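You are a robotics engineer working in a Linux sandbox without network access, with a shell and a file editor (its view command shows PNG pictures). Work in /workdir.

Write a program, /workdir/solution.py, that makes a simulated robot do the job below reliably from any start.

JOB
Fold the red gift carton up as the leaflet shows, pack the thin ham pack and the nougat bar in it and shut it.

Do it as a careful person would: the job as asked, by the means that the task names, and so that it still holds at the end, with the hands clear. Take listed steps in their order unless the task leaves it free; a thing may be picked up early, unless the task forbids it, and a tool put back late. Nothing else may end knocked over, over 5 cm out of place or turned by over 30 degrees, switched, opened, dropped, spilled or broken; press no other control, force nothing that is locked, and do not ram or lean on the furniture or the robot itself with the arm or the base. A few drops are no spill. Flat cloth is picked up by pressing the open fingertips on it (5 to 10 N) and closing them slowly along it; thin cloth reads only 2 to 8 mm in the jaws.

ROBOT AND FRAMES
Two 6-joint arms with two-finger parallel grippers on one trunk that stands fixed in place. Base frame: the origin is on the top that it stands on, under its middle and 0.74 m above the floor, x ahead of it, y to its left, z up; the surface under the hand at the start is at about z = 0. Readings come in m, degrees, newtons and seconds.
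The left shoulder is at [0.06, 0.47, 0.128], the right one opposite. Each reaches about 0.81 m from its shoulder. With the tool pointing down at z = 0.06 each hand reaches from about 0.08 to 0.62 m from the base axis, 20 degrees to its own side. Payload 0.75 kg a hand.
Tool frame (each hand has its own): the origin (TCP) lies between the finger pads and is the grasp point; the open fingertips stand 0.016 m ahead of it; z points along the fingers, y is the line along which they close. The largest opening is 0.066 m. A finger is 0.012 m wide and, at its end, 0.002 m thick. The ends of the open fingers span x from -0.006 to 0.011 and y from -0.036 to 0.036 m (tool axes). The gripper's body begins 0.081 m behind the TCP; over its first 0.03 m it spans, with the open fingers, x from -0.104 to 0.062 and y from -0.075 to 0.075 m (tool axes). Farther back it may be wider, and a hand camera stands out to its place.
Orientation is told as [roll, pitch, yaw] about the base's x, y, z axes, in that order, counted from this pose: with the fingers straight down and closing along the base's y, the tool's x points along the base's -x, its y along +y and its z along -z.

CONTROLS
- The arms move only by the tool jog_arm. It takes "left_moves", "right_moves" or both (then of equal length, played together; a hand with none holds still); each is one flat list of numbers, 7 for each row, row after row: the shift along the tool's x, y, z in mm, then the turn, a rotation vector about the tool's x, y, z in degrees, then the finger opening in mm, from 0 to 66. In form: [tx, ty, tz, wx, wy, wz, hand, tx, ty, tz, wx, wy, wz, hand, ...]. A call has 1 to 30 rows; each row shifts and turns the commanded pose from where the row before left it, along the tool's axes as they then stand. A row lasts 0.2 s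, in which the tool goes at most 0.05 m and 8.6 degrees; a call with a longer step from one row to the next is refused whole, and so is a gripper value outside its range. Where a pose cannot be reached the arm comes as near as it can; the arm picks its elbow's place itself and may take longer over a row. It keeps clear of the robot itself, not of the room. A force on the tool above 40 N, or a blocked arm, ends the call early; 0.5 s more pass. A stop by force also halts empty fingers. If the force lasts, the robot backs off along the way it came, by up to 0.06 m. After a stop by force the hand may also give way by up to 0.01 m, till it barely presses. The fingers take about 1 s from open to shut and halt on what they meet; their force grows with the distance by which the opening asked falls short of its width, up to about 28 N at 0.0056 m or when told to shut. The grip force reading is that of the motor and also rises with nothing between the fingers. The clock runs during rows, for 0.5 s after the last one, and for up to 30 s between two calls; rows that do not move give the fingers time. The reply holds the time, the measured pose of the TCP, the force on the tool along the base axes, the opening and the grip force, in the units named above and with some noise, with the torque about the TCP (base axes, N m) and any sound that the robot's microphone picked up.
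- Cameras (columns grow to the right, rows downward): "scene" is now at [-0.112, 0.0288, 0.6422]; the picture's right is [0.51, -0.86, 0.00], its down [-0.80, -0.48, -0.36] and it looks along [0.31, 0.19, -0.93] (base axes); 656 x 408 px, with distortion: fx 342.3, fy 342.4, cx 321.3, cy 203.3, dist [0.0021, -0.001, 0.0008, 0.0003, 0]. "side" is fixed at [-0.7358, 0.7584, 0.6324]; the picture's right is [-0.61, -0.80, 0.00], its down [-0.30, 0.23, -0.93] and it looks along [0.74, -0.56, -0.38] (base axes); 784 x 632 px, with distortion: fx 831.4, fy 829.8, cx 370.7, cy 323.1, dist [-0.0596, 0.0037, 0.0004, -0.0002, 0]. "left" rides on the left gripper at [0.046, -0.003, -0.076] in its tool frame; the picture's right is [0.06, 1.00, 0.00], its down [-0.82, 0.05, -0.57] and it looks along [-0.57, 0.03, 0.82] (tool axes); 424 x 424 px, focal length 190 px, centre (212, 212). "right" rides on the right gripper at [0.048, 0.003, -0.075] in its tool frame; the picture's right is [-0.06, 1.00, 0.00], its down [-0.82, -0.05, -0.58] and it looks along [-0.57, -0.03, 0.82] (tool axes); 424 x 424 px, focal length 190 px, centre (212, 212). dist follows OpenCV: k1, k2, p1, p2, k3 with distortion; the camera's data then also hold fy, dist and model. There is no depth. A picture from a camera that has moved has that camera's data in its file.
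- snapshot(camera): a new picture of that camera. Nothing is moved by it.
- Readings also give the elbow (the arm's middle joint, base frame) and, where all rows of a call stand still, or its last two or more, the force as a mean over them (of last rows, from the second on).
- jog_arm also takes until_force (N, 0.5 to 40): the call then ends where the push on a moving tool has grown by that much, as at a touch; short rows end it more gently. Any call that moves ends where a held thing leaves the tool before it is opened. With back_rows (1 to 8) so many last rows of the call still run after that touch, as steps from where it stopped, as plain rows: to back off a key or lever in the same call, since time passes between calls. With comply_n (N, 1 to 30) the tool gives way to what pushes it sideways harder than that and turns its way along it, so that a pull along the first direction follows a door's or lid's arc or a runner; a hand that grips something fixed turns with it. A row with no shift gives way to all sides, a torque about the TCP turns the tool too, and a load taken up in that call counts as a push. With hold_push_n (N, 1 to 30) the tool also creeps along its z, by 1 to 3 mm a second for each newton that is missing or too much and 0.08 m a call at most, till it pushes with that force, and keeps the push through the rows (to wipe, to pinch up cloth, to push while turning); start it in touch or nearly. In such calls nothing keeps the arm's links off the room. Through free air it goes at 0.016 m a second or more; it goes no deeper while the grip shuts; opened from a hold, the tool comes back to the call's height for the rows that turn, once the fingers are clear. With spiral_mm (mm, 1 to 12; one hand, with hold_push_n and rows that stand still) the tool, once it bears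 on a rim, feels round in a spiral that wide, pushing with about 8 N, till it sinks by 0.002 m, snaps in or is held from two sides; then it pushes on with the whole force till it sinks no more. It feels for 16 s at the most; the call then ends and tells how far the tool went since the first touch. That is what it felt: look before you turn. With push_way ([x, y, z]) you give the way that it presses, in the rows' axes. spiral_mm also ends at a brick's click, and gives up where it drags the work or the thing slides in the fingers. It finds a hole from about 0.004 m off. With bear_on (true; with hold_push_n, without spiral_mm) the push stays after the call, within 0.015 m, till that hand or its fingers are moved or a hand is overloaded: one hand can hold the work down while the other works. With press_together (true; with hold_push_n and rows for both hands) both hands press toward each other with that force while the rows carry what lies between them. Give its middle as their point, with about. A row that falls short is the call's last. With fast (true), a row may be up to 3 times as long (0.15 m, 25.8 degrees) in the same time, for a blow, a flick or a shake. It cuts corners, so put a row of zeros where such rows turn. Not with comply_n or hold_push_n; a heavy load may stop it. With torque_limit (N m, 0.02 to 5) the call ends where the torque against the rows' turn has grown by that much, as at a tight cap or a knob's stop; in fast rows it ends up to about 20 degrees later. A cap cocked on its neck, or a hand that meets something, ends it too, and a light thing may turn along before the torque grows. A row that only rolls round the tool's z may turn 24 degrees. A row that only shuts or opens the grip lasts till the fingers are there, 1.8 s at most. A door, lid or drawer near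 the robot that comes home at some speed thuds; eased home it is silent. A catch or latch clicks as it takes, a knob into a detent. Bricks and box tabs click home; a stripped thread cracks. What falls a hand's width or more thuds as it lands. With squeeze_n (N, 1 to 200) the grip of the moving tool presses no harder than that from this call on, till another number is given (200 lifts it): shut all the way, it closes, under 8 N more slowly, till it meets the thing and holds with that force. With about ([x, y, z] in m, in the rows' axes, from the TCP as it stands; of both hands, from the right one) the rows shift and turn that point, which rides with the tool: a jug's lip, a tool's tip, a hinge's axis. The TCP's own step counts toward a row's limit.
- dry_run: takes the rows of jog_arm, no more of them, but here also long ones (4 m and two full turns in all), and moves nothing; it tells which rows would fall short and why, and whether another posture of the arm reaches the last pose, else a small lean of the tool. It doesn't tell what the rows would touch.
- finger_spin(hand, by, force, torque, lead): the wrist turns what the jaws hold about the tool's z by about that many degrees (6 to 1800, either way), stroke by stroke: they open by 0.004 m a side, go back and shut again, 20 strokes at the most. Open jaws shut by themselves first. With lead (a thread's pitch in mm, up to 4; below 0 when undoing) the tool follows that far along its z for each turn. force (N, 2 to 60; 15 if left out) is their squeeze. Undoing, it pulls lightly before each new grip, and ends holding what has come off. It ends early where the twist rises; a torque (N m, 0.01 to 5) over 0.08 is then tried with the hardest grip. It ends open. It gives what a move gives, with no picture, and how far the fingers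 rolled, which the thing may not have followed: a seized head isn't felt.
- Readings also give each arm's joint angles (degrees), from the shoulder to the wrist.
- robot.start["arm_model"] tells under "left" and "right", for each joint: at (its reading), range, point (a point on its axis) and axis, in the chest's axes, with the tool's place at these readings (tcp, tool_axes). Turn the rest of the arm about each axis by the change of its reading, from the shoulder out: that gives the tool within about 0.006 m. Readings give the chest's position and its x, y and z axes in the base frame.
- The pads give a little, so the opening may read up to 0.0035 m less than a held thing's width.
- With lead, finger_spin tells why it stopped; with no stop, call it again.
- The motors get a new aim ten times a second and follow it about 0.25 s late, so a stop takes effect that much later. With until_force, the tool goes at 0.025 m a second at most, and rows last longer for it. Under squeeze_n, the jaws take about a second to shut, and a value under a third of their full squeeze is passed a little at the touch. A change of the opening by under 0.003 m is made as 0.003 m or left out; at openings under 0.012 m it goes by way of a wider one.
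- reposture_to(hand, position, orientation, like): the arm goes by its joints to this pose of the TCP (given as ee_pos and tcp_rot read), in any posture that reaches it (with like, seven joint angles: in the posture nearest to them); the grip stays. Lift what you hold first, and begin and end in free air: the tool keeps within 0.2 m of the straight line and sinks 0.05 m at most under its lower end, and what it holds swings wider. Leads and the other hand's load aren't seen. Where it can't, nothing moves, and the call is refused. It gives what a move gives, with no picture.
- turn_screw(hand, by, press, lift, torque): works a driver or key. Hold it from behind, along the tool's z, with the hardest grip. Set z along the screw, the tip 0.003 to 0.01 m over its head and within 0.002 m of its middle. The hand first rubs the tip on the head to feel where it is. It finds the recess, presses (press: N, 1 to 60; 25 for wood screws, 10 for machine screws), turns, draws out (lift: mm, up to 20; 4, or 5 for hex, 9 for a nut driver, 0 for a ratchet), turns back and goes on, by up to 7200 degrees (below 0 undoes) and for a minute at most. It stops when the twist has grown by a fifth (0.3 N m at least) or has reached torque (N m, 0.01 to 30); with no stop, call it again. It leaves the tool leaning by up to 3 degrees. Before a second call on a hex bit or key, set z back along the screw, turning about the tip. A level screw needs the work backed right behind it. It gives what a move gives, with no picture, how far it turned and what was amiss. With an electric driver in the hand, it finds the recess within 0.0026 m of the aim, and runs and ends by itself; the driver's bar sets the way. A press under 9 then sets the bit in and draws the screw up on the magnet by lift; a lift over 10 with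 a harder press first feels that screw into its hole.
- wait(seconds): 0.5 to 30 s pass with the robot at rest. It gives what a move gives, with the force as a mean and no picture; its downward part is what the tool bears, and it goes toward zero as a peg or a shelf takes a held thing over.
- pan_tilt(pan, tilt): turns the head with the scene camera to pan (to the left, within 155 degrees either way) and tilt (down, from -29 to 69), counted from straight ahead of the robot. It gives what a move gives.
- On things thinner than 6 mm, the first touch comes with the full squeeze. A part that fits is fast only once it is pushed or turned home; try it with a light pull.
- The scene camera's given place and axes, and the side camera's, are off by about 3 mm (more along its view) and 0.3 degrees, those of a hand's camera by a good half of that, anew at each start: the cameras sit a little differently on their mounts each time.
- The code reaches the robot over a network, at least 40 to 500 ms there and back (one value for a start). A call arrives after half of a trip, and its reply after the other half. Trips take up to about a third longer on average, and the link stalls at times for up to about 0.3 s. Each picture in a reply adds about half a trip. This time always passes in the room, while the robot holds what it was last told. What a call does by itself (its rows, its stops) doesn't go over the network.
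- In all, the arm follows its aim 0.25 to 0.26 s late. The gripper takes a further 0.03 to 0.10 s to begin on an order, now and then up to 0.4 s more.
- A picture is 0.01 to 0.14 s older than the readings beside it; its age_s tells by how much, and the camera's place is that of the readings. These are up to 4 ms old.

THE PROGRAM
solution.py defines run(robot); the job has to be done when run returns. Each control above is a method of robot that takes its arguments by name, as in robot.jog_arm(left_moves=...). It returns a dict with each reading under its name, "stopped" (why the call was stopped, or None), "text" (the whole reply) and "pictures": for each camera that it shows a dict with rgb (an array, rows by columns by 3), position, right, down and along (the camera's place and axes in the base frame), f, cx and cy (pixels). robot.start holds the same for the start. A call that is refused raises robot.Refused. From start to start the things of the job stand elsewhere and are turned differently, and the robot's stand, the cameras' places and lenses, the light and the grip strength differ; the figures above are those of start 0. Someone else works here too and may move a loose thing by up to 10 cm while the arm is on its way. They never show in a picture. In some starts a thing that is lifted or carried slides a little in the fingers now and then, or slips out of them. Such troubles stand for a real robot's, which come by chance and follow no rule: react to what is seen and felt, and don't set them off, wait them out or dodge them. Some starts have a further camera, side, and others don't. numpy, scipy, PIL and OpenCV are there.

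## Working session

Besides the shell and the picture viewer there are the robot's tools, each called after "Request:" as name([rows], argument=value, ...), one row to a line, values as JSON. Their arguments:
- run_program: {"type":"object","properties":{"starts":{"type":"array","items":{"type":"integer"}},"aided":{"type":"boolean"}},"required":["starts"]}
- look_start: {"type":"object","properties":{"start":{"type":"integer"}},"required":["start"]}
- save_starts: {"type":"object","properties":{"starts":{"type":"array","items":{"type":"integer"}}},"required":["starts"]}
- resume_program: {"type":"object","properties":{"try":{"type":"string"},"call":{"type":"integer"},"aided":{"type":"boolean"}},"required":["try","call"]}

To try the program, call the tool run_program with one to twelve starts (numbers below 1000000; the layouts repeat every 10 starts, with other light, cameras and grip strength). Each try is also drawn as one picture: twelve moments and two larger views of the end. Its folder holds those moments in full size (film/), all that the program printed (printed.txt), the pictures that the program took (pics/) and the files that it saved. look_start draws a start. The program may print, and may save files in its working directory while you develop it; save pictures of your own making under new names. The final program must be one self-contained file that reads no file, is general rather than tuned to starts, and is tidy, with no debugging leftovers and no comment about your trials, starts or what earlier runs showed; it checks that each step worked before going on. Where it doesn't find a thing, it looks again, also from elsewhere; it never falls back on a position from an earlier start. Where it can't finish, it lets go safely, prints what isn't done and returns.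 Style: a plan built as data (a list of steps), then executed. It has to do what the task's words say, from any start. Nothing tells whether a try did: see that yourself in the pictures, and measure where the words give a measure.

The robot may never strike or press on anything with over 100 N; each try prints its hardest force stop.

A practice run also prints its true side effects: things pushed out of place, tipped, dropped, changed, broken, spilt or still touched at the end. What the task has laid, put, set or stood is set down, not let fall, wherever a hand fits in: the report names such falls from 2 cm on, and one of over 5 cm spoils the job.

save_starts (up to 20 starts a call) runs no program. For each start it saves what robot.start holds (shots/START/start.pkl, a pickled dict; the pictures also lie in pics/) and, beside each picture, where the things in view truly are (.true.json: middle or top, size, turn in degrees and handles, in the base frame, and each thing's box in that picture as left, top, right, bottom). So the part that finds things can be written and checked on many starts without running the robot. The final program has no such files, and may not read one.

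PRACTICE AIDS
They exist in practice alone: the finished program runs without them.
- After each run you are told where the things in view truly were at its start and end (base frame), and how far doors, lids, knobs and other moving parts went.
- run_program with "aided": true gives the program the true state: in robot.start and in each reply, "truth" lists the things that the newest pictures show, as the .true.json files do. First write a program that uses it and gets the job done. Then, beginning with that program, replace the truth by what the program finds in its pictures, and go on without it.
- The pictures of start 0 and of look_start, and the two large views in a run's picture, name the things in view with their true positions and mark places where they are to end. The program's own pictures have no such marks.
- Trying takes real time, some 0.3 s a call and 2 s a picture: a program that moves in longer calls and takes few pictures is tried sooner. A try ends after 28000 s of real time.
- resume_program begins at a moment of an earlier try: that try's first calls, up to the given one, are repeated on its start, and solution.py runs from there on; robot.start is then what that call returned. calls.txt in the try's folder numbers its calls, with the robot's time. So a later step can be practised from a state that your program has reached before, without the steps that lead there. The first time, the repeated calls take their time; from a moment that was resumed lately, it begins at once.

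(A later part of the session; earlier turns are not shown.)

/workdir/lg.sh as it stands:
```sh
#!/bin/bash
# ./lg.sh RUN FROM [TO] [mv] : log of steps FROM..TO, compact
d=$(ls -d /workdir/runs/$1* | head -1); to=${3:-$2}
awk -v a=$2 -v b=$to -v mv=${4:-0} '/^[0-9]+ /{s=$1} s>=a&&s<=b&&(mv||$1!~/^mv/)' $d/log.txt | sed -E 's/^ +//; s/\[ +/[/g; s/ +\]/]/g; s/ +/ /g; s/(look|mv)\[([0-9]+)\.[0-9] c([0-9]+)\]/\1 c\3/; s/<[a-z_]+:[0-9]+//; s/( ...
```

```bash
cd /workdir && cat src/a_motion.py src/c_cell.py
```

```text
"""Fold the gift carton, pack the ham and the nougat in it, and shut it.

Lengths are in mm, angles in degrees and forces in N unless a name says otherwise.
The carton's frame has its origin under the middle of the floor panel, x along the
long walls, y toward the lid and z up.
"""
import re
from copy import copy
from dataclasses import dataclass, replace

import cv2
import numpy as np
from scipy.optimize import least_squares
from scipy.spatial.transform import Rotation

LEFT, RIGHT = "left", "right"
OTHER = {LEFT: RIGHT, RIGHT: LEFT}
SIDE = {LEFT: -1, RIGHT: 1}


class Failed(Exception):
    """A step could not be carried out."""


# ---------------------------------------------------------------- geometry

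def turn(x=0.0, y=0.0, z=0.0):
    """Matrix of a rotation vector in degrees."""
    return cv2.Rodrigues(np.radians([float(x), float(y), float(z)]))[0]


def turn_vector(matrix):
    return np.degrees(Rotation.from_matrix(matrix).as_rotvec())


def cos(angle):
    return np.cos(np.radians(angle))


def sin(angle):
    return np.sin(np.radians(angle))


def wrap(angle):
    return (angle + 180.0) % 360.0 - 180.0


def azimuth(vector):
    return np.degrees(np.arctan2(vector[1], vector[0]))


def on_table(place, point=(0.0, 0.0, 0.0)):
    """Where a point of a thing at `place` (x, y, yaw) is."""
    return np.array([place[0], place[1], 0.0]) + np.asarray(point) @ turn(z=place[2]).T


def apart(place, other):
    """The distance and the angle between two places."""
    return np.hypot(place[0] - other[0], place[1] - other[1]), abs(wrap(place[2] - other[2]))


def aim(camera, lean=0.0, toward=0.0):
    """Tool axes: fingers down, the hand camera on the side `camera` (an azimuth),
    then the gripper's body leant by `lean` toward the azimuth `toward`."""
    return (turn(-lean * sin(toward), lean * cos(toward), 0) @ turn(z=camera)
            @ np.diag([1.0, -1.0, -1.0]))


def tilt(camera, out, front):
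    """Tool axes with the gripper's body leant outward and toward the front."""
    return aim(camera, np.hypot(out, front), azimuth((out, -front)))


def rolled(roll, out):
    """Tool axes leant outward, the jaws' line then turned about the lid's hinge."""
    return turn(x=roll) @ aim(0, out, 0)


# ---------------------------------------------------------------- the arms

SHOULDER = {LEFT: np.array([60.0, 470.0, 128.0]), RIGHT: np.array([60.0, -470.0, 128.0])}
UPPER_ARM, FOREARM, HAND_LENGTH = np.array([60.0, 0.0, 300.0]), 300.0, 199.7
FLANGE = np.array([[0.0, 0.0, 1.0], [0.0, 1.0, 0.0], [-1.0, 0.0, 0.0]])
POINTING_DOWN = np.diag([-1.0, 1.0, -1.0])
FINGERTIP = np.array([3.0, 0.0, 16.0])
OPEN = 66.0
JOINT_SIGN = {LEFT: np.array([-1, 1, 1, -1, 1, -1]), RIGHT: np.ones(6)}
JOINT_LOW = np.array([-172.0, -101.0, 22.0, -172.0, 8.0, -172.0])
JOINT_HIGH = np.array([172.0, 67.0, 175.0, 172.0, 123.0, 172.0])
STIFFNESS = np.radians([108.0, 250.0, 255.0, 53.0, 104.0, 25.0])   # N m per degree
FRICTION_LAG = np.array([0.31, 0.08, 0.48, 0.19, 0.12, 0.32])
LAG_PER_LOAD = np.array([0.0, 0.147, 0.0, 0.0, 0.0, 0.0])


def chain(hand, q):
    """Fingertip, tool axes, joint axes and joint places for the joint angles q."""
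    waist = turn(z=q[0])
    upper = waist @ turn(y=q[1])
    fore = upper @ turn(y=q[2] - 90)
    rolled = fore @ turn(x=q[3])
    bent = rolled @ turn(y=q[4])
    axes = bent @ turn(x=q[5]) @ FLANGE
    shoulder = SHOULDER[hand]
    elbow = shoulder + upper @ UPPER_ARM
    wrist = elbow + fore[:, 0] * FOREARM
    tip = wrist + axes[:, 2] * HAND_LENGTH + axes @ FINGERTIP
    joint_axes = np.array([waist[:, 2], waist[:, 1], waist[:, 1], fore[:, 0], rolled[:, 1], bent[:, 0]])
    return tip, axes, joint_axes, np.array([shoulder, shoulder, elbow, wrist, wrist, wrist])


def forward(hand, q):
    return chain(hand, q)[:2]


def inverse(hand, tip, axes):
    """The joint angles for a pose, with the elbow up and the wrist bent down; None if out of range."""
    wrist = tip - axes @ FINGERTIP - axes[:, 2] * HAND_LENGTH - SHOULDER[hand]
    upper = np.linalg.norm(UPPER_ARM)
    crook = np.degrees(np.arctan2(UPPER_ARM[0], UPPER_ARM[2]))
    stretch = (wrist @ wrist - upper ** 2 - FOREARM ** 2) / (2 * upper * FOREARM)
    if abs(stretch) > 1:
        return None
    bend = np.degrees(np.arccos(stretch))
    q0 = azimuth(wrist)
    q1 = np.degrees(np.arctan2(np.hypot(*wrist[:2]), wrist[2])
                    - np.arctan2(FOREARM * sin(bend), upper + FOREARM * stretch)) - crook
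    q2 = bend + crook
    m = (turn(z=q0) @ turn(y=q1 + q2 - 90)).T @ axes @ FLANGE.T
    q = np.r_[q0, q1, q2, np.degrees([np.arctan2(m[1, 0], -m[2, 0]), np.arccos(np.clip(m[0, 0], -1, 1)),
                                      np.arctan2(m[0, 1], m[0, 2])])]
    return q if np.all(q > JOINT_LOW) and np.all(q < JOINT_HIGH) else None


def nearest(hand, tip, axes, near, stride):
    """Joint angles within `stride` of `near` for a pose; at the arm's limits the tool's axes give a little."""
    def misses(q):
        reached, reached_axes = forward(hand, q)
        return np.r_[reached - tip, turn_vector(axes.T @ reached_axes) / 5]

    q = inverse(hand, tip, axes)
    if q is None or np.abs(q - near).max() > stride:
        low, high = np.maximum(JOINT_LOW, near - stride), np.minimum(JOINT_HIGH, near + stride)
        result = least_squares(misses, np.clip(near, low + 0.1, high - 0.1), bounds=(low, high), xtol=1e-3)
        if np.linalg.norm(result.fun) > 5:
            raise Failed(f"the {hand} hand cannot reach {tip.round()}")
        q = result.x
    return q


def joint_loads(hand, q, push):
    """Joint torques (N m): from the arm's own weight, and from pushing with the fingertip."""
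    tip, axes, joint_axes, places = chain(hand, q)
    shoulder, elbow, wrist = places[0], places[2], places[3]
    centres = np.array([(shoulder + elbow) / 2, (elbow + wrist) / 2, wrist + 0.15 * (elbow - wrist),
                        wrist + 40 * axes[:, 2], tip - axes @ [28, 0, 121]])
    weights = np.array([3.98, 2.84, 1.99, 1.42, 3.41])
    carried = np.arange(1, 6)[None, :] >= np.arange(6)[:, None]
    levers = np.cross(joint_axes[:, None], centres[None] - places[:, None]) / 1000
    return -(levers[..., 2] * carried) @ weights, np.cross(joint_axes, tip - places) @ push / 1000


@dataclass
class To:
    """A waypoint; what is left out stays as it was.

    With `jaw` (a direction) the point is that of the fingertip on that side, not the
    middle between the two. `push` is the force to bear on whatever is there. `free`
    goes there by the joints instead of along a straight line.
    """
    point: object = None
    axes: object = None
    gap: float = None
    push: object = None
    jaw: object = None
    speed: float = 130.0
    seconds: float = 0.0
    free: bool = False


class Arm:
    """One arm: its calibration, its aim, and the rows that take it to a new aim."""

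    def __init__(self, hand, reading):
        self.hand = hand
        self.offset = np.zeros(6)       # true joint angles less the read ones
        self.gap = min(OPEN, 1000 * reading[hand + "_gripper_width"])
        self.adopt(reading)

    def read_pose(self, reading):
        axes = Rotation.from_euler("xyz", reading[self.hand + "_tcp_rot"], degrees=True).as_matrix()
        axes = axes @ POINTING_DOWN
        return 1000 * np.array(reading[self.hand + "_ee_pos"]) + axes @ FINGERTIP, axes

    def read_joints(self, reading):
        coarse = np.delete(reading[self.hand + "_joint angles"], 2) * JOINT_SIGN[self.hand]
        fine = inverse(self.hand, *self.read_pose(reading))
        return coarse if fine is None or np.abs(fine - coarse).max() > 2 else fine

    def adopt(self, reading):
        """Take the measured pose as the aim, as the robot does after a stop."""
        self.q = self.read_joints(reading) + self.offset
        self.sent = self.read_pose(reading)
        self.lag, self.push = np.zeros(6), np.zeros(3)

    def command(self, q, push):
        """The pose to ask for so that the soft arm comes to q and pushes as wanted."""
        weight, pushing = joint_loads(self.hand, q, push)
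        lag = (FRICTION_LAG + LAG_PER_LOAD * np.abs(weight)) * self.lag
        asked = q - self.offset + lag + (pushing - weight) / STIFFNESS
        return forward(self.hand, np.clip(asked, JOINT_LOW - 2, JOINT_HIGH + 2))

    def poses_to(self, tip, axes, gap, push, way):
        """The poses to ask for, one for each row, on the way to a new aim."""
        tip0, axes0 = forward(self.hand, self.q)
        q0, gap0, push0 = self.q, self.gap, self.push
        twist = turn_vector(axes0.T @ axes)
        if way.free:
            goal = nearest(self.hand, tip, axes, q0, 360)
            change = np.abs(goal - q0)
            count = max(change[:3].sum() / 4, change[1:].sum() / 9, np.linalg.norm(twist) / 6)
        else:
            count = np.linalg.norm(twist) / min(7, way.speed / 8)
        count = max(count, np.linalg.norm(tip - tip0) / (0.2 * way.speed),
                    np.linalg.norm(push - push0) / 7, way.seconds / 0.2, 1)
        count = int(np.ceil(count - 1e-6))
        poses = []
        for share in np.arange(1, count + 1) / count:
            if way.free:
                q = q0 + share * (goal - q0)
            else:
                q = nearest(self.hand, tip0 + share * (tip - tip0), axes0 @ turn(*(share * twist)), self.q, 40)
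            self.lag = np.clip(self.lag + (q - self.q) / 0.08, -1, 1)
            self.q, self.gap, self.push = q, gap0 + share * (gap - gap0), push0 + share * (push - push0)
            poses.append((*self.command(q, self.push), self.gap))
        return poses

    def row_toward(self, tip, axes, gap):
        """One row from the last pose sent toward this one, and whether it gets there."""
        tip0, axes0 = self.sent
        centre0 = tip0 - axes0 @ FINGERTIP
        shift, twist = tip - axes @ FINGERTIP - centre0, turn_vector(axes0.T @ axes)
        count = int(max(np.linalg.norm(shift) / 49, np.linalg.norm(twist) / 8.5)) + 1
        axes = axes0 @ turn(*(twist / count))
        self.sent = centre0 + shift / count + axes @ FINGERTIP, axes
        return [round(float(value), 4) for value in (*(axes0.T @ shift / count), *(twist / count), gap)], count == 1


class Rig:
    """Both arms, moved in a frame on the table.

    In the carton's frame the left hand's waypoints are mirrored, so that +x is each
    hand's own side and one set of figures serves both ends of the carton.
    """

    def __init__(self, robot):
        self.robot = robot
        self.reading, self.clicks = robot.start, 0
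        self.arms = {hand: Arm(hand, robot.start) for hand in SIDE}
        self.use_frame()

    def use_frame(self, place=(0.0, 0.0, 0.0), mirrored=False):
        self.origin = on_table(place)
        self.frame = {hand: turn(z=place[2]) @ np.diag([SIDE[hand] if mirrored else 1, 1, 1]) for hand in SIDE}

    def to_base(self, hand, point, axes):
        frame = self.frame[hand]
        return self.origin + frame @ point, frame @ axes @ np.diag([1, round(np.linalg.det(frame)), 1])

    def to_frame(self, hand, point, axes):
        frame = self.frame[hand]
        return frame.T @ (point - self.origin), frame.T @ axes @ np.diag([1, round(np.linalg.det(frame)), 1])

    def pose(self, hand):
        """The middle between the fingertips and the tool's axes, by the latest reading."""
        arm = self.arms[hand]
        return self.to_frame(hand, *forward(hand, arm.read_joints(self.reading) + arm.offset))

    def held_back(self, hand):
        """How far a hand is from its aim."""
        return np.linalg.norm(self.pose(hand)[0] - self.to_frame(hand, *forward(hand, self.arms[hand].q))[0])

    def width(self, hand):
        return 1000 * self.reading[hand + "_gripper_width"]

    def plan(self, hand, ways):
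        """An arm as it is after the waypoints, and the poses that take it through them."""
        arm, poses = copy(self.arms[hand]), []
        for way in ways:
            tip, axes = self.to_frame(hand, *forward(hand, arm.q))
            axes = axes if way.axes is None else way.axes
            gap = arm.gap if way.gap is None else way.gap
            push = arm.push if way.push is None else self.frame[hand] @ np.array(way.push, float)
            if way.point is not None:
                tip = np.array(way.point, float)
                if way.jaw is not None:
                    tip -= axes[:, 1] * np.sign(axes[:, 1] @ way.jaw) * gap / 2
            poses += arm.poses_to(*self.to_base(hand, tip, axes), gap, push, way)
        return arm, poses

    def can_move(self, hand, *ways):
        try:
            self.plan(hand, ways)
        except Failed:
            return False
        return True

    def move(self, hand, *ways, carrying=False, **options):
        """Play the waypoints. Card that leaves the fingers is no reason to stop, unless `carrying`."""
        arm, poses = self.plan(hand, ways)
        self.arms[hand], done = arm, 0
        while done < len(poses):
            rows, aims = [], []
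            while done < len(poses) and len(aims) < 30:
                row, arrived = arm.row_toward(*poses[done])
                rows += row
                aims.append(done)
                done += arrived
            self.note(self.robot.jog_arm(**{hand + "_moves": rows}, **options))
            trouble = self.reading["stopped"] or "".join(re.findall(r"out of reach", self.reading["text"]))
            row = re.search(r"row (\d+).*left the tool", trouble)
            if row and not carrying:
                done = aims[min(int(row[1]), len(aims)) - 1]
                self.send(OTHER[hand], *self.arms[OTHER[hand]].sent)
                self.send(hand, *poses[done][:2])
            elif trouble:
                self.anchor()
                raise Failed(f"a move ended early ({trouble.split(';')[0]})")

    def make_up(self, hand):
        """Push harder by what it takes to bring a hand that is held back to its aim."""
        arm = self.arms[hand]
        _, _, joint_axes, places = chain(hand, arm.q)
        tip, reached = forward(hand, arm.q)[0], forward(hand, arm.read_joints(self.reading) + arm.offset)[0]
        levers = np.radians(np.cross(joint_axes, tip - places))
        softness = levers.T @ (np.degrees(levers) / 1000 / STIFFNESS[:, None])
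        extra = np.clip(np.linalg.solve(softness, tip - reached), -8, 8)
        self.move(hand, To(push=self.frame[hand].T @ (arm.push + extra), seconds=0.6))

    def note(self, reading):
        self.reading = reading
        self.clicks += len(re.findall(r"heard:.*click", reading["text"]))

    def pause(self, seconds):
        self.note(self.robot.wait(seconds=seconds))

    def send(self, hand, tip, axes):
        """Ask for a pose outright: a stop makes both arms forget the one that their rows count from."""
        self.note(self.robot.reposture_to(
            hand=hand, position=list((tip - axes @ FINGERTIP) / 1000),
            orientation=list(Rotation.from_matrix(axes @ POINTING_DOWN).as_euler("xyz", degrees=True)),
            like=list(self.reading[hand + "_joint angles"])))
        self.arms[hand].sent = tip, axes

    def anchor(self):
        """Have both hands stay where they are."""
        for arm in self.arms.values():
            arm.adopt(self.reading)
        for hand, arm in self.arms.items():
            self.send(hand, *arm.command(arm.q, arm.push))

    def has_room(self, hand, point, axes):
        """Whether the hand gets straight to a pose without meeting the robot's own body."""
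        arm, q = self.arms[hand], inverse(hand, *self.to_base(hand, np.array(point, float), axes))
        if q is None:
            return False
        (tip0, axes0), (tip, axes) = arm.sent, arm.command(q, arm.push)
        shift = axes0.T @ (tip - axes @ FINGERTIP - tip0) + FINGERTIP
        row = [float(value) for value in (*shift, *turn_vector(axes0.T @ axes), OPEN)]
        return "fall short" not in self.robot.dry_run(**{hand + "_moves": row})["text"]


# ---------------------------------------------------------------- arms and cameras together

SCENE = "scene"
WORK_PLACE = np.array([300.0, 0.0, -88.0])
LOOKOUTS = (((230, -40, 260), aim(0, 15, 0)), ((450, -20, 230), aim(-90, 5, -90)), ((250, -130, 240), aim(0)))


class Cell(Rig):
    """The arms, the cameras with their calibration, and what is known of the carton."""

    def __init__(self, robot):
        super().__init__(robot)
        self.mounts = {}
        for hand, arm in self.arms.items():
            tip, axes = arm.read_pose(robot.start)
            picture = Picture(robot.start["pictures"][hand])
            self.mounts[hand] = axes.T @ (picture.position - tip), axes.T @ picture.axes
        self.camera_errors = {camera: np.zeros(6) for camera in (LEFT, RIGHT, SCENE)}
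        self.gains = {camera: colour_gains(robot.start["pictures"][camera]) for camera in self.camera_errors}
        self.shape = None                   # the carton as it was last seen
        self.folds = {}                     # the angles that its hinges are taken to have
        self.locked = set()                 # the hinges that can move no more
        self.holds = dict.fromkeys(SIDE)    # where each hand holds it down
        self.places = {}                    # where the goods were last seen

    def camera_pose(self, hand, q, error):
        tip, axes = forward(hand, q)
        offset, mount = self.mounts[hand]
        return tip + axes @ (offset + error[:3]), axes @ turn(*error[3:]) @ mount

    def picture(self, camera):
        """A new picture, with its camera where calibration puts it."""
        picture = Picture(self.robot.snapshot(camera=camera)["pictures"][camera], self.gains[camera])
        error = self.camera_errors[camera]
        if camera == SCENE:
            return picture.moved(error[:3], error[3:], picture.position)
        arm, (offset, mount) = self.arms[camera], self.mounts[camera]
        axes = picture.axes @ mount.T
        read = arm.read_joints(self.reading)
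        joints = inverse(camera, picture.position - axes @ offset, axes)
        picture.joints = read if joints is None else joints
        picture.position, picture.axes = self.camera_pose(camera, picture.joints + arm.offset, error)
        return picture

    def guesses(self, picture, loose):
        """Shapes that the carton may have, the likeliest first, each with the hinges that may be at other angles."""
        def all_loose(shape):
            return {**{hinge: shape[hinge] + np.arange(-100, 41, 10) for hinge in self.folds
                       if hinge not in self.locked}, **loose}

        shape = {**flat_blank(place_of(self.shape)), **self.folds}
        if shape["back"] < 30 and not any(spot and spot.on_floor for spot in self.holds.values()):
            shape.update(floor=shape["back"], back=0)       # it rests on the lid, with the floor in the air
        yield shape, loose
        yield shape, all_loose(shape)
        for undone in (0, 1 / 3, 2 / 3, 1):     # it may have been moved, and the last fold may not have held
            guess = {key: shape[key] + undone * (self.shape[key] - shape[key]) for key in shape}
            guess = find_carton(guess, picture, 150, 45)
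            yield guess, loose
            yield guess, all_loose(guess)

    def look(self, loose=None, cameras=(SCENE,)):
        """Find the carton anew, and let waypoints count from it.

        Each hinge in `loose` may be at any of the angles given for it.
        """
        pictures, share, found = [self.picture(camera) for camera in cameras], 0, None
        for guess, hinges in self.guesses(pictures[0], loose or {}):
            new_share, new = fit_carton(guess, pictures, hinges)
            if new_share > share + 0.05:
                share, found = new_share, new
            if share > GOOD_FIT:
                break
        if share < FAIR_FIT:
            share, found = fit_carton(find_carton(self.shape, pictures[0], 300, 180), pictures, loose or {})
            if share < GOOD_FIT:
                raise Failed("the carton isn't seen in the shape that it should have")
        self.shape = found
        self.use_carton_frame()
        return found

    def use_carton_frame(self):
        self.use_frame(place_of(self.shape), mirrored=True)

    def park(self, hand):
        """Take a hand that is in free air up and out to its own side."""
        self.use_frame(WORK_PLACE, mirrored=True)
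        tip, _ = self.pose(hand)
        self.move(hand, To((*tip[:2], max(tip[2], 110)), push=(0, 0, 0)), To((340, 10, 190), aim(0, 15, 0), free=True))
        if self.shape:
            self.use_carton_frame()

    def survey(self):
        """Pictures of the whole table, one after another: the head's, then the hands' from above."""
        yield self.picture(SCENE)
        for hand in SIDE:
            for point, axes in LOOKOUTS:
                self.use_frame(WORK_PLACE, mirrored=True)
                self.move(hand, To(point, axes, OPEN, free=True), To(seconds=0.4))
                picture = self.picture(hand)
                self.park(hand)
                yield picture


# ---------------------------------------------------------------- finding the blank, and calibration

# Views of the flat blank: the camera's side, the hand's lean, where it leans, the distance.
VIEWS = ((90, 25, -60, 240), (90, 20, 60, 240), (45, 40, -45, 230), (0, 35, 45, 250), (0, 50, 0, 270),
         (-60, 40, -45, 280), (-90, 55, 25, 260), (-110, 50, 0, 300), (-120, 25, -60, 300))
SIGHT = np.array([-0.28, 0.0, 0.96])    # the hand camera's best line of sight, in the tool's axes


def find_blank(cell, attempt):
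    cell.robot.pan_tilt(pan=0, tilt=58)
    cell.anchor()
    for hand in SIDE:
        cell.park(hand)
    for picture in cell.survey():
        share, shape = fit_carton(find_carton(flat_blank((250, 0, 0)), picture, 400, 180), [picture], {})
        if share > FAIR_FIT:
            cell.shape = shape
            return
    raise Failed("the flat carton isn't seen")


def sight_blank(cell, hand, views, swing):
    """Joint angles, and the camera's place and axes in the blank's frame, for each view in reach."""
    blank = flat_blank(place_of(cell.shape))
    middle = on_table(place_of(blank), MIDDLE)
    outward = SIDE[hand] * (SHOULDER[hand] + [200, 0, 0] - middle)
    cell.use_frame((*middle[:2], azimuth(outward) + swing), mirrored=True)
    sightings = []
    for camera, lean, toward, distance in views:
        axes = aim(camera, lean, toward)
        tip = [20, -10, 0] - axes @ (distance * SIGHT + cell.mounts[hand][0])
        wrist = cell.to_base(hand, tip - 215 * axes[:, 2], axes)[0]
        ways = To(tip, axes, OPEN, free=True), To(seconds=0.4)
        if wrist[0] > 480 or np.linalg.norm((wrist - SHOULDER[hand])[:2]) < 130 or not cell.can_move(hand, *ways):
            continue
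        cell.move(hand, *ways)
        picture = cell.picture(hand)
        shape, points, share = fit(find_carton(blank, picture, 70, 10), [picture],
                                   dict(zip(CAMERA, (15, 15, 15, 4, 4, 4))), (20, 12, 7, 4, 2.5, 2))
        if points > 100 and share > 0.65:
            seen, rotation = corrected(picture, shape), turn(z=-shape["yaw"])
            sightings.append((picture.joints, rotation @ (seen.position - on_table(place_of(shape))),
                              rotation @ seen.axes))
    cell.park(hand)
    return sightings


def calibrate(cell, attempt, views, least):
    """Find the joints' offsets and the cameras' errors from views of the flat blank."""
    before = place_of(cell.look())
    sightings = {hand: sight_blank(cell, hand, VIEWS if attempt else views, 15 * sin(90 * attempt)) for hand in SIDE}
    picture = cell.picture(SCENE)
    if max(apart(place_of(cell.look()), before)) > 2 or min(map(len, sightings.values())) < max(1, least - attempt):
        raise Failed("too few steady views of the blank")
    arm_spreads = [3, 3, 3, 3, 3, 3, 2, 2, 2, 0.2, 0.2, 0.2]
    spreads = np.array([4, 4, 0.5, *arm_spreads, *arm_spreads])

    def misses(steps):
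        figures, found = steps * spreads, [steps]
        place = before + figures[:3]
        for hand, errors in zip(SIDE, figures[3:].reshape(2, 12)):
            for joints, position, axes in sightings[hand]:
                model_position, model_axes = cell.camera_pose(hand, joints + errors[:6], errors[6:])
                position, axes = on_table(place, position), turn(z=place[2]) @ axes
                found += [(position - model_position + (axes - model_axes) @ [0, -60, 170]) / 0.7,
                          turn_vector(axes @ model_axes.T) / 0.2]
        return np.concatenate(found)

    result = least_squares(misses, np.zeros(len(spreads)), loss="soft_l1", f_scale=2)
    if np.median(np.abs(result.fun[len(spreads):])) > 2:
        raise Failed("the views of the blank don't agree")
    figures = result.x * spreads
    for hand, errors in zip(SIDE, figures[3:].reshape(2, 12)):
        arm = cell.arms[hand]
        arm.q, arm.offset, cell.camera_errors[hand] = arm.q + errors[:6] - arm.offset, errors[:6], errors[6:]
    cell.shape = flat_blank(before + figures[:3])
    shape, _, _ = fit(cell.shape, [picture], dict(zip(CAMERA, (3, 3, 4, 0.3, 0.3, 0.3))))
    cell.camera_errors[SCENE] = cell.camera_errors[SCENE] + [shape[key] for key in CAMERA]
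    cell.use_carton_frame()
```

```bash
cd /workdir && cat src/f_plan.py dv.py; W=170 ./lg.sh 070_start50 11 11 1 | sed 's/|H.*F[0-9]*//' | head -60
```

```text
# ---------------------------------------------------------------- the plan

ATTEMPTS = 5
PLAN = [
    ("find the blank", find_blank, ()),
    ("calibrate roughly", calibrate, (VIEWS[::2], 2)),
    ("put the nougat bar aside", put_aside, (NOUGAT,)),
    ("put the ham pack aside", put_aside, (HAM,)),
    ("slide the blank between the arms", slide_blank, ()),
    ("calibrate finely", calibrate, (VIEWS, 5)),
    ("crease the back wall's hinge", crease_back_hinge, (RIGHT,)),
    ("raise the front wall", raise_front_wall, (RIGHT,)),
    ("raise the back wall", raise_back_wall, (RIGHT,)),
    ("fold the right back ear in", fold_ear, (RIGHT, "back")),
    ("fold the right front ear in", fold_ear, (RIGHT, "front")),
    ("lift the right end flap", lift_end_flap, (RIGHT,)),
    ("close the right end", close_end, (RIGHT, ON_FLOOR_END)),
    ("lean the lid back", bend_lid, (LEFT, (-34, 0), (-11, 0))),
    ("fold the left back ear in", fold_ear, (LEFT, "back")),
    ("fold the left front ear in", fold_ear, (LEFT, "front")),
    ("lift the left end flap", lift_end_flap, (LEFT,)),
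    ("close the left end", close_end, (LEFT, ON_END_WALL)),
    ("fold the left wing", fold_wing, (LEFT,)),
    ("fold the right wing", fold_wing, (RIGHT,)),
    ("fold the tuck flap", bend_lid, (RIGHT, (-80, 98), (-38, 50))),
    ("pack the ham", pack, (HAM, CARD)),
    ("pack the nougat", pack, (NOUGAT, CARD + HAM.size[2])),
    ("shut the lid", shut_lid, (RIGHT,)),
]


def withdraw(cell):
    """Let go with both hands, from wherever they are, and take them clear."""
    for hand in sorted(SIDE, key=lambda hand: cell.holds[hand] is not None):
        try:
            if cell.holds[hand]:
                cell.use_carton_frame()
                release(cell, hand)
            else:
                tip, axes = cell.pose(hand)
                cell.arms[hand].gap = min(OPEN, cell.width(hand) + 10) * (cell.width(hand) > 1)
                cell.move(hand, To(push=SLACK, seconds=0.8), squeeze_n=FIRM)
                if tip[2] < 150:
                    cell.move(hand, To(tip - 60 * axes[:, 2] + (0, 0, 10), speed=80))
            cell.park(hand)
        except (Failed, cell.robot.Refused) as trouble:
            print(f"The {hand} hand didn't get clear: {trouble}.")


def carry_out(cell, name, action, arguments):
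    for attempt in range(ATTEMPTS):
        try:
            action(cell, attempt, *arguments)
            return True
        except (Failed, cell.robot.Refused) as trouble:
            print(f"Attempt {attempt + 1} to {name} failed: {trouble}.")
            withdraw(cell)
    return False


def run(robot):
    cell = Cell(robot)
    for index, step in enumerate(PLAN):
        if not carry_out(cell, *step):
            print("Not done: " + "; ".join(name for name, _, _ in PLAN[index:]) + ".")
            return
    withdraw(cell)
    print("The carton is folded, packed and shut.")


# ================= DEV AIDS
import builtins, pickle, sys, base64, time, traceback
_LOG=open('log.txt','w')
def print(*a,**k): builtins.print(*a,file=_LOG,flush=True)
np.set_printoptions(precision=1,suppress=True,linewidth=200)
SHORT={'front':'F','back':'B','lid':'lid','tuck':'tuck'}; TRUE={'front wall':'F','back wall':'B','lid':'lid','tuck flap':'tuck'}
for s_ in ('left','right'):
    for n_,k_ in (('front ear','fe'),('back ear','be'),('outer wall','o'),('wall top','t'),('inner wall','i'),('wing','w')):
        SHORT[s_+' '+n_]=TRUE[s_+' '+n_.replace('wing','lid wing')]=s_[0].upper()+k_
CFG=dict(stop=99,watch=(),cams=('scene',),state=None,calls=0)
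class Proxy:
    def __init__(s,robot): s.r=robot; s.start=robot.start; s.Refused=robot.Refused; s.calls=CFG['calls']; s.T={}; s.ang={}; s.t=robot.start.get('time_s',0); s.place=None; s.snaps=0; s.take(robot.start)
    def take(s,r):
        for t in r.get('truth') or []: s.T[t['name'].replace('red gift carton ','')]=t
        s.t=r.get('time_s',s.t)
    def __getattr__(s,name):
        def call(**k):
            s.calls+=1; s.snaps+=name=='snapshot'; r=getattr(s.r,name)(**k); s.take(r)
            x=[l for l in r['text'].split('\n') if l and not l.startswith(('left_','right_','chest','head','time_s')) and 'joints allow' not in l and 'stops so' not in l] if name not in ('snapshot','dry_run') else []
            if name=='dry_run' and 'fall short' in r['text']: print('      dry',r['text'][:230].replace('\n',' '))
            if x: print('      !!',s.t,name,where(),*x,'| stopped' if r.get('stopped') else '')
            return r
        return call
    def where(s,name):
        t=s.T.get(name); return None if t is None else np.array([t['centre'][0]*1000,t['centre'][1]*1000,t['yaw']])
    def news(s):
        o=''
        for n,k in TRUE.items():
            if n in s.T and abs(s.T[n]['now']-s.ang.get(k,0))>1.5: s.ang[k]=s.T[n]['now']; o+=f' {k}={s.ang[k]:.0f}'
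        pl=s.where('red gift carton')
        if pl is not None:
            if s.place is None or np.abs(rel(pl,s.place)).max()>1.5:
                if s.place is not None: o+=f' moved{rel(pl,s.place)}'
                s.place=pl
            if s.T['red gift carton']['tilt']>1.5: o+=f" tilt={s.T['red gift carton']['tilt']}"
        return o
def watched(): return DEV['step'] in CFG['watch'] and DEV.get('on',True)
def rel(a,b): return np.r_[turn(z=-b[2])[:2,:2]@(a-b)[:2],wrap(a[2]-b[2])]
def where(n=2):
    f=sys._getframe(1); o=[]
    while f and len(o)<n:
        if f.f_code.co_name not in ('call','move','where','_look','_move','_fit','look','pause','carry_out','run','<genexpr>','<listcomp>','<dictcomp>','_find','_check','_picture'): o.append(f'{f.f_code.co_name}:{f.f_lineno}')
        if f.f_code.co_name=='carry_out': break
        f=f.f_back
    return '<'.join(o)
_o=dict(look=Cell.look,move=Rig.move,fit=fit,find=Goods.find); DEV=dict(step=0,fit=None,cell=None)
def _fit(*a,**k): r=_o['fit'](*a,**k); DEV['fit']=r[1:]; return r
def _look(s,loose=None,*a,**k):
    R=s.robot
    try: sh=_o['look'](s,loose,*a,**k)
    except Failed: print(f'   look[{R.t} c{R.calls}] {where()} FAILED fit={DEV["fit"]}',R.news()); raise
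    pl=R.where('red gift carton'); e=f'err{rel(place_of(sh),pl)}' if pl is not None else f'at{place_of(sh)}'
    print(f'   look[{R.t} c{R.calls}] {where()} {e} n{DEV["fit"][0]}/{DEV["fit"][1]:.2f}',*(f'~{SHORT.get(k,k)}:{sh[k]:.0f}' for k in dict.fromkeys(['back','lid',*(loose or {})]) if abs(sh[k])>3 or k in (loose or {})),R.news())
    return sh
def _move(s,hand,*ways,**k):
    n=CFG.get('split')
    if n and watched() and len(ways)>n and where(1).split(':')[0] not in ('hold','release','rest','park'):
        for i in range(0,len(ways),n): _move(s,hand,*ways[i:i+n],**k)
        return
    _o['move'](s,hand,*ways,**k); R=s.robot; tg=s.to_frame(hand,*forward(hand,s.arms[hand].q))[0]; o=''
    if watched() and where(1).split(':')[0] not in ('release','rest','park','withdraw'):
        for c in CFG['cams']: R.snapshot(camera=hand if c=='hand' else c)
    o=R.news()
    a=s.arms[hand]; TRK.append((hand,DEV['step'],where(1),a.q-a.offset,a.read_joints(s.reading),a.lag.copy(),a.push.copy(),np.array(s.reading[hand+'_wrist_force']))); pickle.dump(TRK,open('trk.pkl','wb'))
    h=OTHER[hand]
    if s.holds[h]: o+=f" |H e{(s.pose(h)[0]-s.to_frame(h,*forward(h,s.arms[h].q))[0]).round()} F{np.linalg.norm(s.reading[h+'_wrist_force']):.0f}"
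    print(f"      mv[{R.t} c{R.calls}] {where()} {hand[0]} to{tg.round()} e{s.pose(hand)[0]-tg} F{(s.frame[hand].T@np.array(s.reading[hand+'_wrist_force'])).round()} w{s.width(hand):.1f}",o)
def _find(s,picture,middle,reach,*a):
    score,place=_o['find'](s,picture,middle,reach,*a); R=DEV['cell'].robot; t=R.where({'ham pack':'thin ham pack'}.get(s.name,s.name))
    print(f'   find[c{R.calls}] {where(1)} {s.name} r{reach} {score:.2f} at{place}',f'err{rel(place,t)}' if t is not None and place is not None else ''); return score,place
_o['picture']=Cell.picture; _o['check']=check_fold; PICS=[]; TRK=[]
def _picture(s,camera):
    p=_o['picture'](s,camera); R=s.robot; R.news_ang={k:R.T[n]['now'] for n,k in TRUE.items() if n in R.T}
    PICS.append(dict(n=R.snaps,cam=camera,step=DEV['step'],where=where(3),position=p.position,axes=p.axes,joints=getattr(p,'joints',None),shape=s.shape,folds=dict(s.folds),true=R.news_ang,place=R.where('red gift carton'),call=R.calls)); pickle.dump(PICS,open('pics.pkl','wb')); return p
def _check(cell,*a,**k):
    if CFG.get('hands'): [cell.picture(h) for h in SIDE if not cell.holds[h]]
    return _o['check'](cell,*a,**k)
Cell.picture=_picture; check_fold=_check
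Cell.look=_look; Rig.move=_move; fit=_fit; Goods.find=_find
_HOLDS={k:v for k,v in globals().items() if isinstance(v,Hold)}
def _dump(c):
    d=dict(vars(c)); d.pop('robot'); d['arms']={h:dict(vars(a)) for h,a in c.arms.items()}; d['reading']={k:v for k,v in c.reading.items() if k not in ('pictures','truth','arm_model')}
    d['holds']={h:next((k for k,v in _HOLDS.items() if v is s),None) for h,s in c.holds.items()}; d['places']={g.name:p for g,p in c.places.items()}
    return pickle.dumps(d)
def _load(robot,blob):
    d=pickle.loads(blob); c=Cell.__new__(Cell); vars(c).update(d); c.robot=robot; c.arms={}
    for h,v in d['arms'].items(): c.arms[h]=Arm.__new__(Arm); vars(c.arms[h]).update(v)
    c.holds={h:_HOLDS.get(k) for h,k in d['holds'].items()}; c.places={g:d['places'][g.name] for g in (HAM,NOUGAT) if g.name in d['places']}
    return c
def run(robot):
    if CFG.get('states'): _,name,calls,blob=min(CFG['states'],key=lambda s:abs(s[0]+.5-robot.start['time_s'])+1000*(s[0]>robot.start['time_s']+1)); CFG.update(state=(name,blob),calls=calls)
    R=Proxy(robot); first=0; states={}; t0=time.process_time()
    if CFG['state']: name,blob=CFG['state']; cell=_load(R,base64.b64decode(blob)); first=[s[0] for s in PLAN].index(name)
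    else: cell=Cell(R)
    if CFG['state'] and robot.start['time_s']-cell.reading['time_s']>5:
        cell.reading=robot.start; cell.holds=dict.fromkeys(SIDE); cell.folds.update(CFG.get('folds',{}).get(first,{}))
        for h in SIDE: cell.arms[h].gap=min(OPEN,cell.width(h))
        cell.anchor(); n_,a_,g_=PLAN[first]; PLAN[first]=(n_,lambda c,k,*g:a_(c,k+1,*g),g_); print('as a retry')
    DEV['cell']=cell; globals()['ATTEMPTS']=CFG.get('attempts',ATTEMPTS)
    try:
        for i,step in enumerate(PLAN):
            if i<first: continue
            states[i]=(step[0],R.calls,_dump(cell)); pickle.dump(states,open('states.pkl','wb')); DEV['step']=i
            if i>CFG['stop'] or i>=first+CFG.get('steps',99): print('STOP'); return
            print(f'{i} {step[0]} [{R.t} c{R.calls} cpu{time.process_time()-t0:.0f}]')
            if 'hook' in CFG: CFG['hook'](cell,i)
            if not carry_out(cell,*step): print('NOT DONE from',step[0]); builtins.print('NOT DONE',step[0]); return
            if step[1] is calibrate: print('   off',*(a.offset for a in cell.arms.values()),*cell.camera_errors.values())
        withdraw(cell); R.snapshot(camera='scene'); R.news(); print('DONE',R.t,{k:round(v) for k,v in R.ang.items()})
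    except Exception: print('CRASH',traceback.format_exc()); builtins.print('CRASH')
11 lift the right end flap [514.6 c194 cpu21]
look c195 hold:1159 err[-1.2 -2.8 0.7] n235/0.96 ~B:81 ~lid:9 
c197 lift_end_flap:1287 r to[177 -18 3] e[-1.7 -2.2 0.6] F[10 -3 3] w40.9 
c198 lift_end_flap:1290 r to[151 -18 60] e[-0.7 -1.2 -0.5] F[3 -2 -1] w39.9 
c200 lift_end_flap:1293 r to[240 -18 63] e[0.8 0 -0.6] F[-2 2 -1] w39.9 
look c201 check_fold:1166 err[-1.2 -2.5 0.8] n234/0.96 ~B:82 ~lid:8 ~Rt:-0 
Attempt 1 to lift the right end flap failed: the right wall top stands at -0 degrees.
c202 withdraw:1559 r to[240 -19 63] e[2 -2.2 -0.6] F[-2 0 -1] w50.0 
c203 withdraw:1561 r to[251 -19 132] e[1.2 -0.3 -1] F[-0 -0 -3] w50.0 
c204 park:785 r to[340 10 190] e[-0.4 0.3 -0.3] F[-1 1 -2] w50.0 
c205 release:1130 l to[120 -50 100] e[-0.5 0.3 -1.3] F[-4 1 1] w0.0 
c206 park:785 l to[340 10 190] e[0.1 -0.3 -0.5] F[-1 3 1] w0.0 
c207 hold:1144 l to[120 -50 100] e[0.2 -1.2 0.2] F[2 -1 -1] w0.0 
look c208 hold:1146 err[-1.4 -1.8 0.7] n230/0.91 ~B:81 ~lid:10 
c209 hold:1152 l to[10 12 3] e[0.1 -0.6 2.5] F[0 -2 6] w0.0 
c210 hold:1156 l to[10 12 3] e[-0.2 -0.7 2.1] F[1 -2 20] w0.0 
look c211 hold:1159 err[-1.4 -2.1 0.8] n235/0.96 ~B:81 ~lid:9 
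c213 lift_end_flap:1287 r to[177 -18 3] e[-1.5 -3.6 0.5] F[13 -5 7] w40.1 
c214 lift_end_flap:1290 r to[151 -18 60] e[-0.8 -1.7 -0.2] F[3 -2 -1] w38.9 
c216 lift_end_flap:1293 r to[240 -18 63] e[0.7 -0.1 -0.3] F[-3 2 -1] w38.9 
look c217 check_fold:1166 err[-1.7 -1.9 0.8] n233/0.95 ~B:81 ~lid:9 ~Rt:-1 
Attempt 2 to lift the right end flap failed: the right wall top stands at -1 degrees.
c218 withdraw:1559 r to[241 -18 63] e[1.8 -0.3 -0.4] F[-2 2 -1] w48.7 
c219 withdraw:1561 r to[252 -18 132] e[1 0.4 -0.3] F[-0 -0 -2] w48.7 
c220 park:785 r to[340 10 190] e[1 0.2 0.8] F[-1 0 -3] w48.7 
c221 release:1130 l to[120 -50 100] e[0.7 0.6 -0.9] F[-3 1 -0] w0.0 
c222 park:785 l to[340 10 190] e[0.7 0 -0.5] F[-1 2 1] w0.0 
c223 hold:1144 l to[120 -50 100] e[1.3 -2.1 -0.9] F[3 -1 0] w0.0 
look c224 hold:1146 err[-1.8 -2 0.8] n231/0.93 ~B:81 ~lid:10 
c225 hold:1152 l to[10 12 3] e[0.8 -1.1 2.5] F[1 -1 6] w0.0 moved[2 2 0]
c226 hold:1156 l to[10 12 3] e[0.6 -1.4 1.8] F[2 -2 23] w0.0 
look c227 hold:1159 err[-1.6 -2 0.7] n235/0.96 ~B:81 ~lid:9 
c229 lift_end_flap:1287 r to[177 -18 3] e[-2.1 -4.2 0.7] F[11 -2 4] w41.2 
c230 lift_end_flap:1290 r to[151 -18 60] e[-0.2 -2.3 -1] F[3 -2 -1] w39.9 
c232 lift_end_flap:1293 r to[240 -18 63] e[1.6 -0.3 0.2] F[-2 3 -1] w39.9 
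look c233 check_fold:1166 err[-1.7 -1.9 0.7] n235/0.96 ~B:81 ~lid:9 ~Rt:0 
Attempt 3 to lift the right end flap failed: the right wall top stands at 0 degrees.
c234 withdraw:1559 r to[240 -18 63] e[2.6 -1.6 0.3] F[-3 2 -0] w49.8 
c235 withdraw:1561 r to[252 -18 133] e[1.5 -1.2 -0.9] F[-0 -0 -3] w49.8 
c236 park:785 r to[340 10 190] e[0.5 -0.1 0.5] F[-0 0 -2] w49.8 
c237 release:1130 l to[120 -50 100] e[0.7 -0.7 0.1] F[-3 1 0] w0.0 
c238 park:785 l to[340 10 190] e[-0.1 -0.9 -0.5] F[-2 3 2] w0.0 
c239 hold:1144 l to[120 -50 100] e[0.5 -1.2 -0.1] F[3 -0 -1] w0.0 
look c240 hold:1146 err[-1.6 -1.8 0.7] n232/0.92 ~B:80 ~lid:10 
c241 hold:1152 l to[10 12 3] e[0.1 -0.4 2.6] F[1 -1 6] w0.0 
c242 hold:1156 l to[10 12 3] e[-0.3 -0.5 2] F[1 -1 23] w0.0 
look c243 hold:1159 err[-1.6 -2 0.7] n238/0.97 ~B:80 ~lid:10 
c245 lift_end_flap:1287 r to[177 -18 3] e[-2.9 -4.6 0.8] F[15 -6 6] w42.4 
c246 lift_end_flap:1290 r to[151 -18 60] e[-0.1 -2.6 -1.1] F[4 -3 -1] w40.7 moved[1 2 0] 
c248 lift_end_flap:1293 r to[240 -18 63] e[0.6 -1.2 0.3] F[-3 3 0] w40.7 
look c249 check_fold:1166 err[-1.6 -2.8 0.6] n237/0.97 ~B:80 ~lid:9 ~Rt:1 
Attempt 4 to lift the right end flap failed: the right wall top stands at 1 degrees.
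c250 withdraw:1559 r to[240 -18 63] e[1.7 -1.6 0.6] F[-2 3 -1] w50.8 
c251 withdraw:1561 r to[251 -19 133] e[1 -1.8 -1.3] F[-0 -1 -2] w50.8 
c252 park:785 r to[340 10 190] e[1 -0.8 0.6] F[-0 -1 -1] w50.8 
c253 release:1130 l to[120 -50 100] e[0.7 0.5 -0] F[-2 1 -0] w0.0 
c254 park:785 l to[340 10 190] e[-0.1 -0.3 -0.5] F[-2 3 1] w0.0 
c255 hold:1144 l to[120 -50 100] e[0.4 -0.7 0.3] F[3 -1 0] w0.0 
look c256 hold:1146 err[-1.2 -2 0.6] n237/0.94 ~B:80 ~lid:9 
c257 hold:1152 l to[10 12 3] e[0.6 -1.3 2.7] F[1 -1 4] w0.0 
```

```bash
cd /workdir && sed -n 1,110p src/b_vision.py
```

```text
# ---------------------------------------------------------------- pictures

TABLE_COLOUR, SHADED_CARD = (100, 76, 56), (60, 22, 22)
TABLE_RATIO, CARD_RATIO = 1.32, 2.4         # of red to green
CARD_REDNESS, GREY_REDNESS = 0.27, 0.065
BURNT = 247


def contrast(first, second):
    return (first - second) / (first + second + 10)


def tones(rgb):
    """Brightness, redness and yellowness, weighted so that each tells about as much."""
    red, green, blue = np.moveaxis(rgb, -1, 0)
    return np.dstack([0.3 * green, 200 * contrast(red, green), 180 * contrast(green, blue)])


class Picture:
    """A picture, balanced on the table's colour, with the place of its camera."""

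    def __init__(self, data, gains=(1, 1, 1)):
        self.position = 1000 * np.array(data["position"])
        self.axes = Rotation.from_matrix(np.column_stack([data[k] for k in ("right", "down", "along")])).as_matrix()
        self.focal = np.array([data["f"], data.get("fy", data["f"])])
        self.centre = np.array([data["cx"], data["cy"]])
        self.distortion = data.get("dist", np.zeros(5))
        self.raw = cv2.GaussianBlur(data["rgb"].astype(np.float32), (0, 0), 0.7)
        rgb = self.raw * np.float32(gains)
        red, green, blue = np.moveaxis(rgb, -1, 0)
        burnt, redness = self.raw[..., 0] > BURNT, contrast(red, green)
        wood = (redness > 0.07) & (redness < 0.22) & (green > 50) & ~burnt
        if wood.mean() > 0.02:
            red *= TABLE_RATIO / np.median(red[wood] / green[wood])
        # Where red is burnt out, card still differs from the table in being less yellow.
        cardlike = np.clip((blue / (green + 1) - 0.77) / 0.05, 0, 1) * (self.raw[..., 1] < 215)
        red[burnt] = np.maximum(red, green * (TABLE_RATIO + cardlike * (CARD_RATIO - TABLE_RATIO)))[burnt]
        redness = contrast(red, green)
        self.excess = red - TABLE_RATIO * green
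        self.tones = tones(rgb)
        self.card = (redness > CARD_REDNESS).astype(np.float32)
        self.wood = ((redness > GREY_REDNESS) | burnt) * (1 - self.card)
        self.clear = np.maximum(self.wood, (green > 140) * (1 - self.card))

    def moved(self, shift, twist, pivot):
        """The same picture with its camera turned about a point and shifted."""
        picture, rotation = copy(self), turn(*twist)
        picture.position = pivot + rotation @ (self.position - pivot) + shift
        picture.axes = rotation @ self.axes
        return picture

    def project(self, points):
        seen = (points - self.position) @ self.axes
        x, y = np.moveaxis(np.clip(seen[..., :2] / np.maximum(seen[..., 2:], 5), -8, 8), -1, 0)
        k1, k2, p1, p2, k3 = self.distortion
        r = np.minimum(x * x + y * y, 3)
        gain = 1 + r * (k1 + r * (k2 + r * k3))
        return self.centre + self.focal * np.stack([x * gain + 2 * p1 * x * y + p2 * (r + 2 * x * x),
                                                    y * gain + 2 * p2 * x * y + p1 * (r + 2 * y * y)], -1)

    def from_above(self, layer, middle, yaw, half, step):
        """A layer of the picture as it lies on a level plane round `middle`."""
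        grid = np.meshgrid(np.arange(-half[0], half[0] + 0.01, step), np.arange(-half[1], half[1] + 0.01, step), [0.0])
        pixels = self.project(np.stack(grid, -1)[:, :, 0] @ turn(z=yaw).T + middle)
        return sample(layer, pixels)


def sample(layer, pixels):
    return cv2.remap(layer, pixels.astype(np.float32), None, cv2.INTER_LINEAR)


def colour_gains(data):
    """The gains for red, green and blue that give the table its usual colour in a camera's pictures."""
    picture = Picture(data)
    colours = picture.from_above(picture.raw, (325, 0, 0), 0, (135, 600), 6).reshape(-1, 3)
    colours = colours[colours[:, 1] > 10]
    if len(colours) > 100:
        colours = colours[(colours[:, 0] > 0.6 * np.percentile(colours[:, 0], 75)) & (colours[:, 0] < BURNT)]
    if len(colours) < 100:
        return np.ones(3)
    ratios = colours[:, 0] / colours[:, 1]
    colour = np.median(colours[np.abs(ratios / np.percentile(ratios, 25) - 1.04) < 0.1], 0)
    balance = np.clip(np.divide(TABLE_COLOUR, colour) * colour[1] / TABLE_COLOUR[1], 0.7, 1.4)
    return balance * np.clip(colour[1], 70, 115) / colour[1]


def overlap(image, template):
    return cv2.matchTemplate(image, template, cv2.TM_CCORR)


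def likeness(image, template):
    """Correlation with the template, marked down where the pattern is much fainter."""
    strength = cv2.matchTemplate(image, template, cv2.TM_CCOEFF) / np.sum((template - template.mean((0, 1))) ** 2)
    return cv2.matchTemplate(image, template, cv2.TM_CCOEFF_NORMED) * np.clip(strength / 0.6, 0, 1)


def search(picture, layer, template, step, middle, reach, yaws, match):
    """Score and place (x, y, yaw) of the best match of a template seen from above.

    `reach` is one figure, or one for along the template and one for across it.
    """
    reach = step * np.ceil(np.divide(reach, step))
    half = reach + step * (np.array(template.shape[1::-1]) - 1) / 2
    best = (-np.inf, None)
    for yaw in yaws:
        _, score, _, peak = cv2.minMaxLoc(match(picture.from_above(layer, middle, yaw, half, step), template))
        if score > best[0]:
            spot = middle[:2] + turn(z=yaw)[:2, :2] @ (step * np.array(peak) - reach)
```

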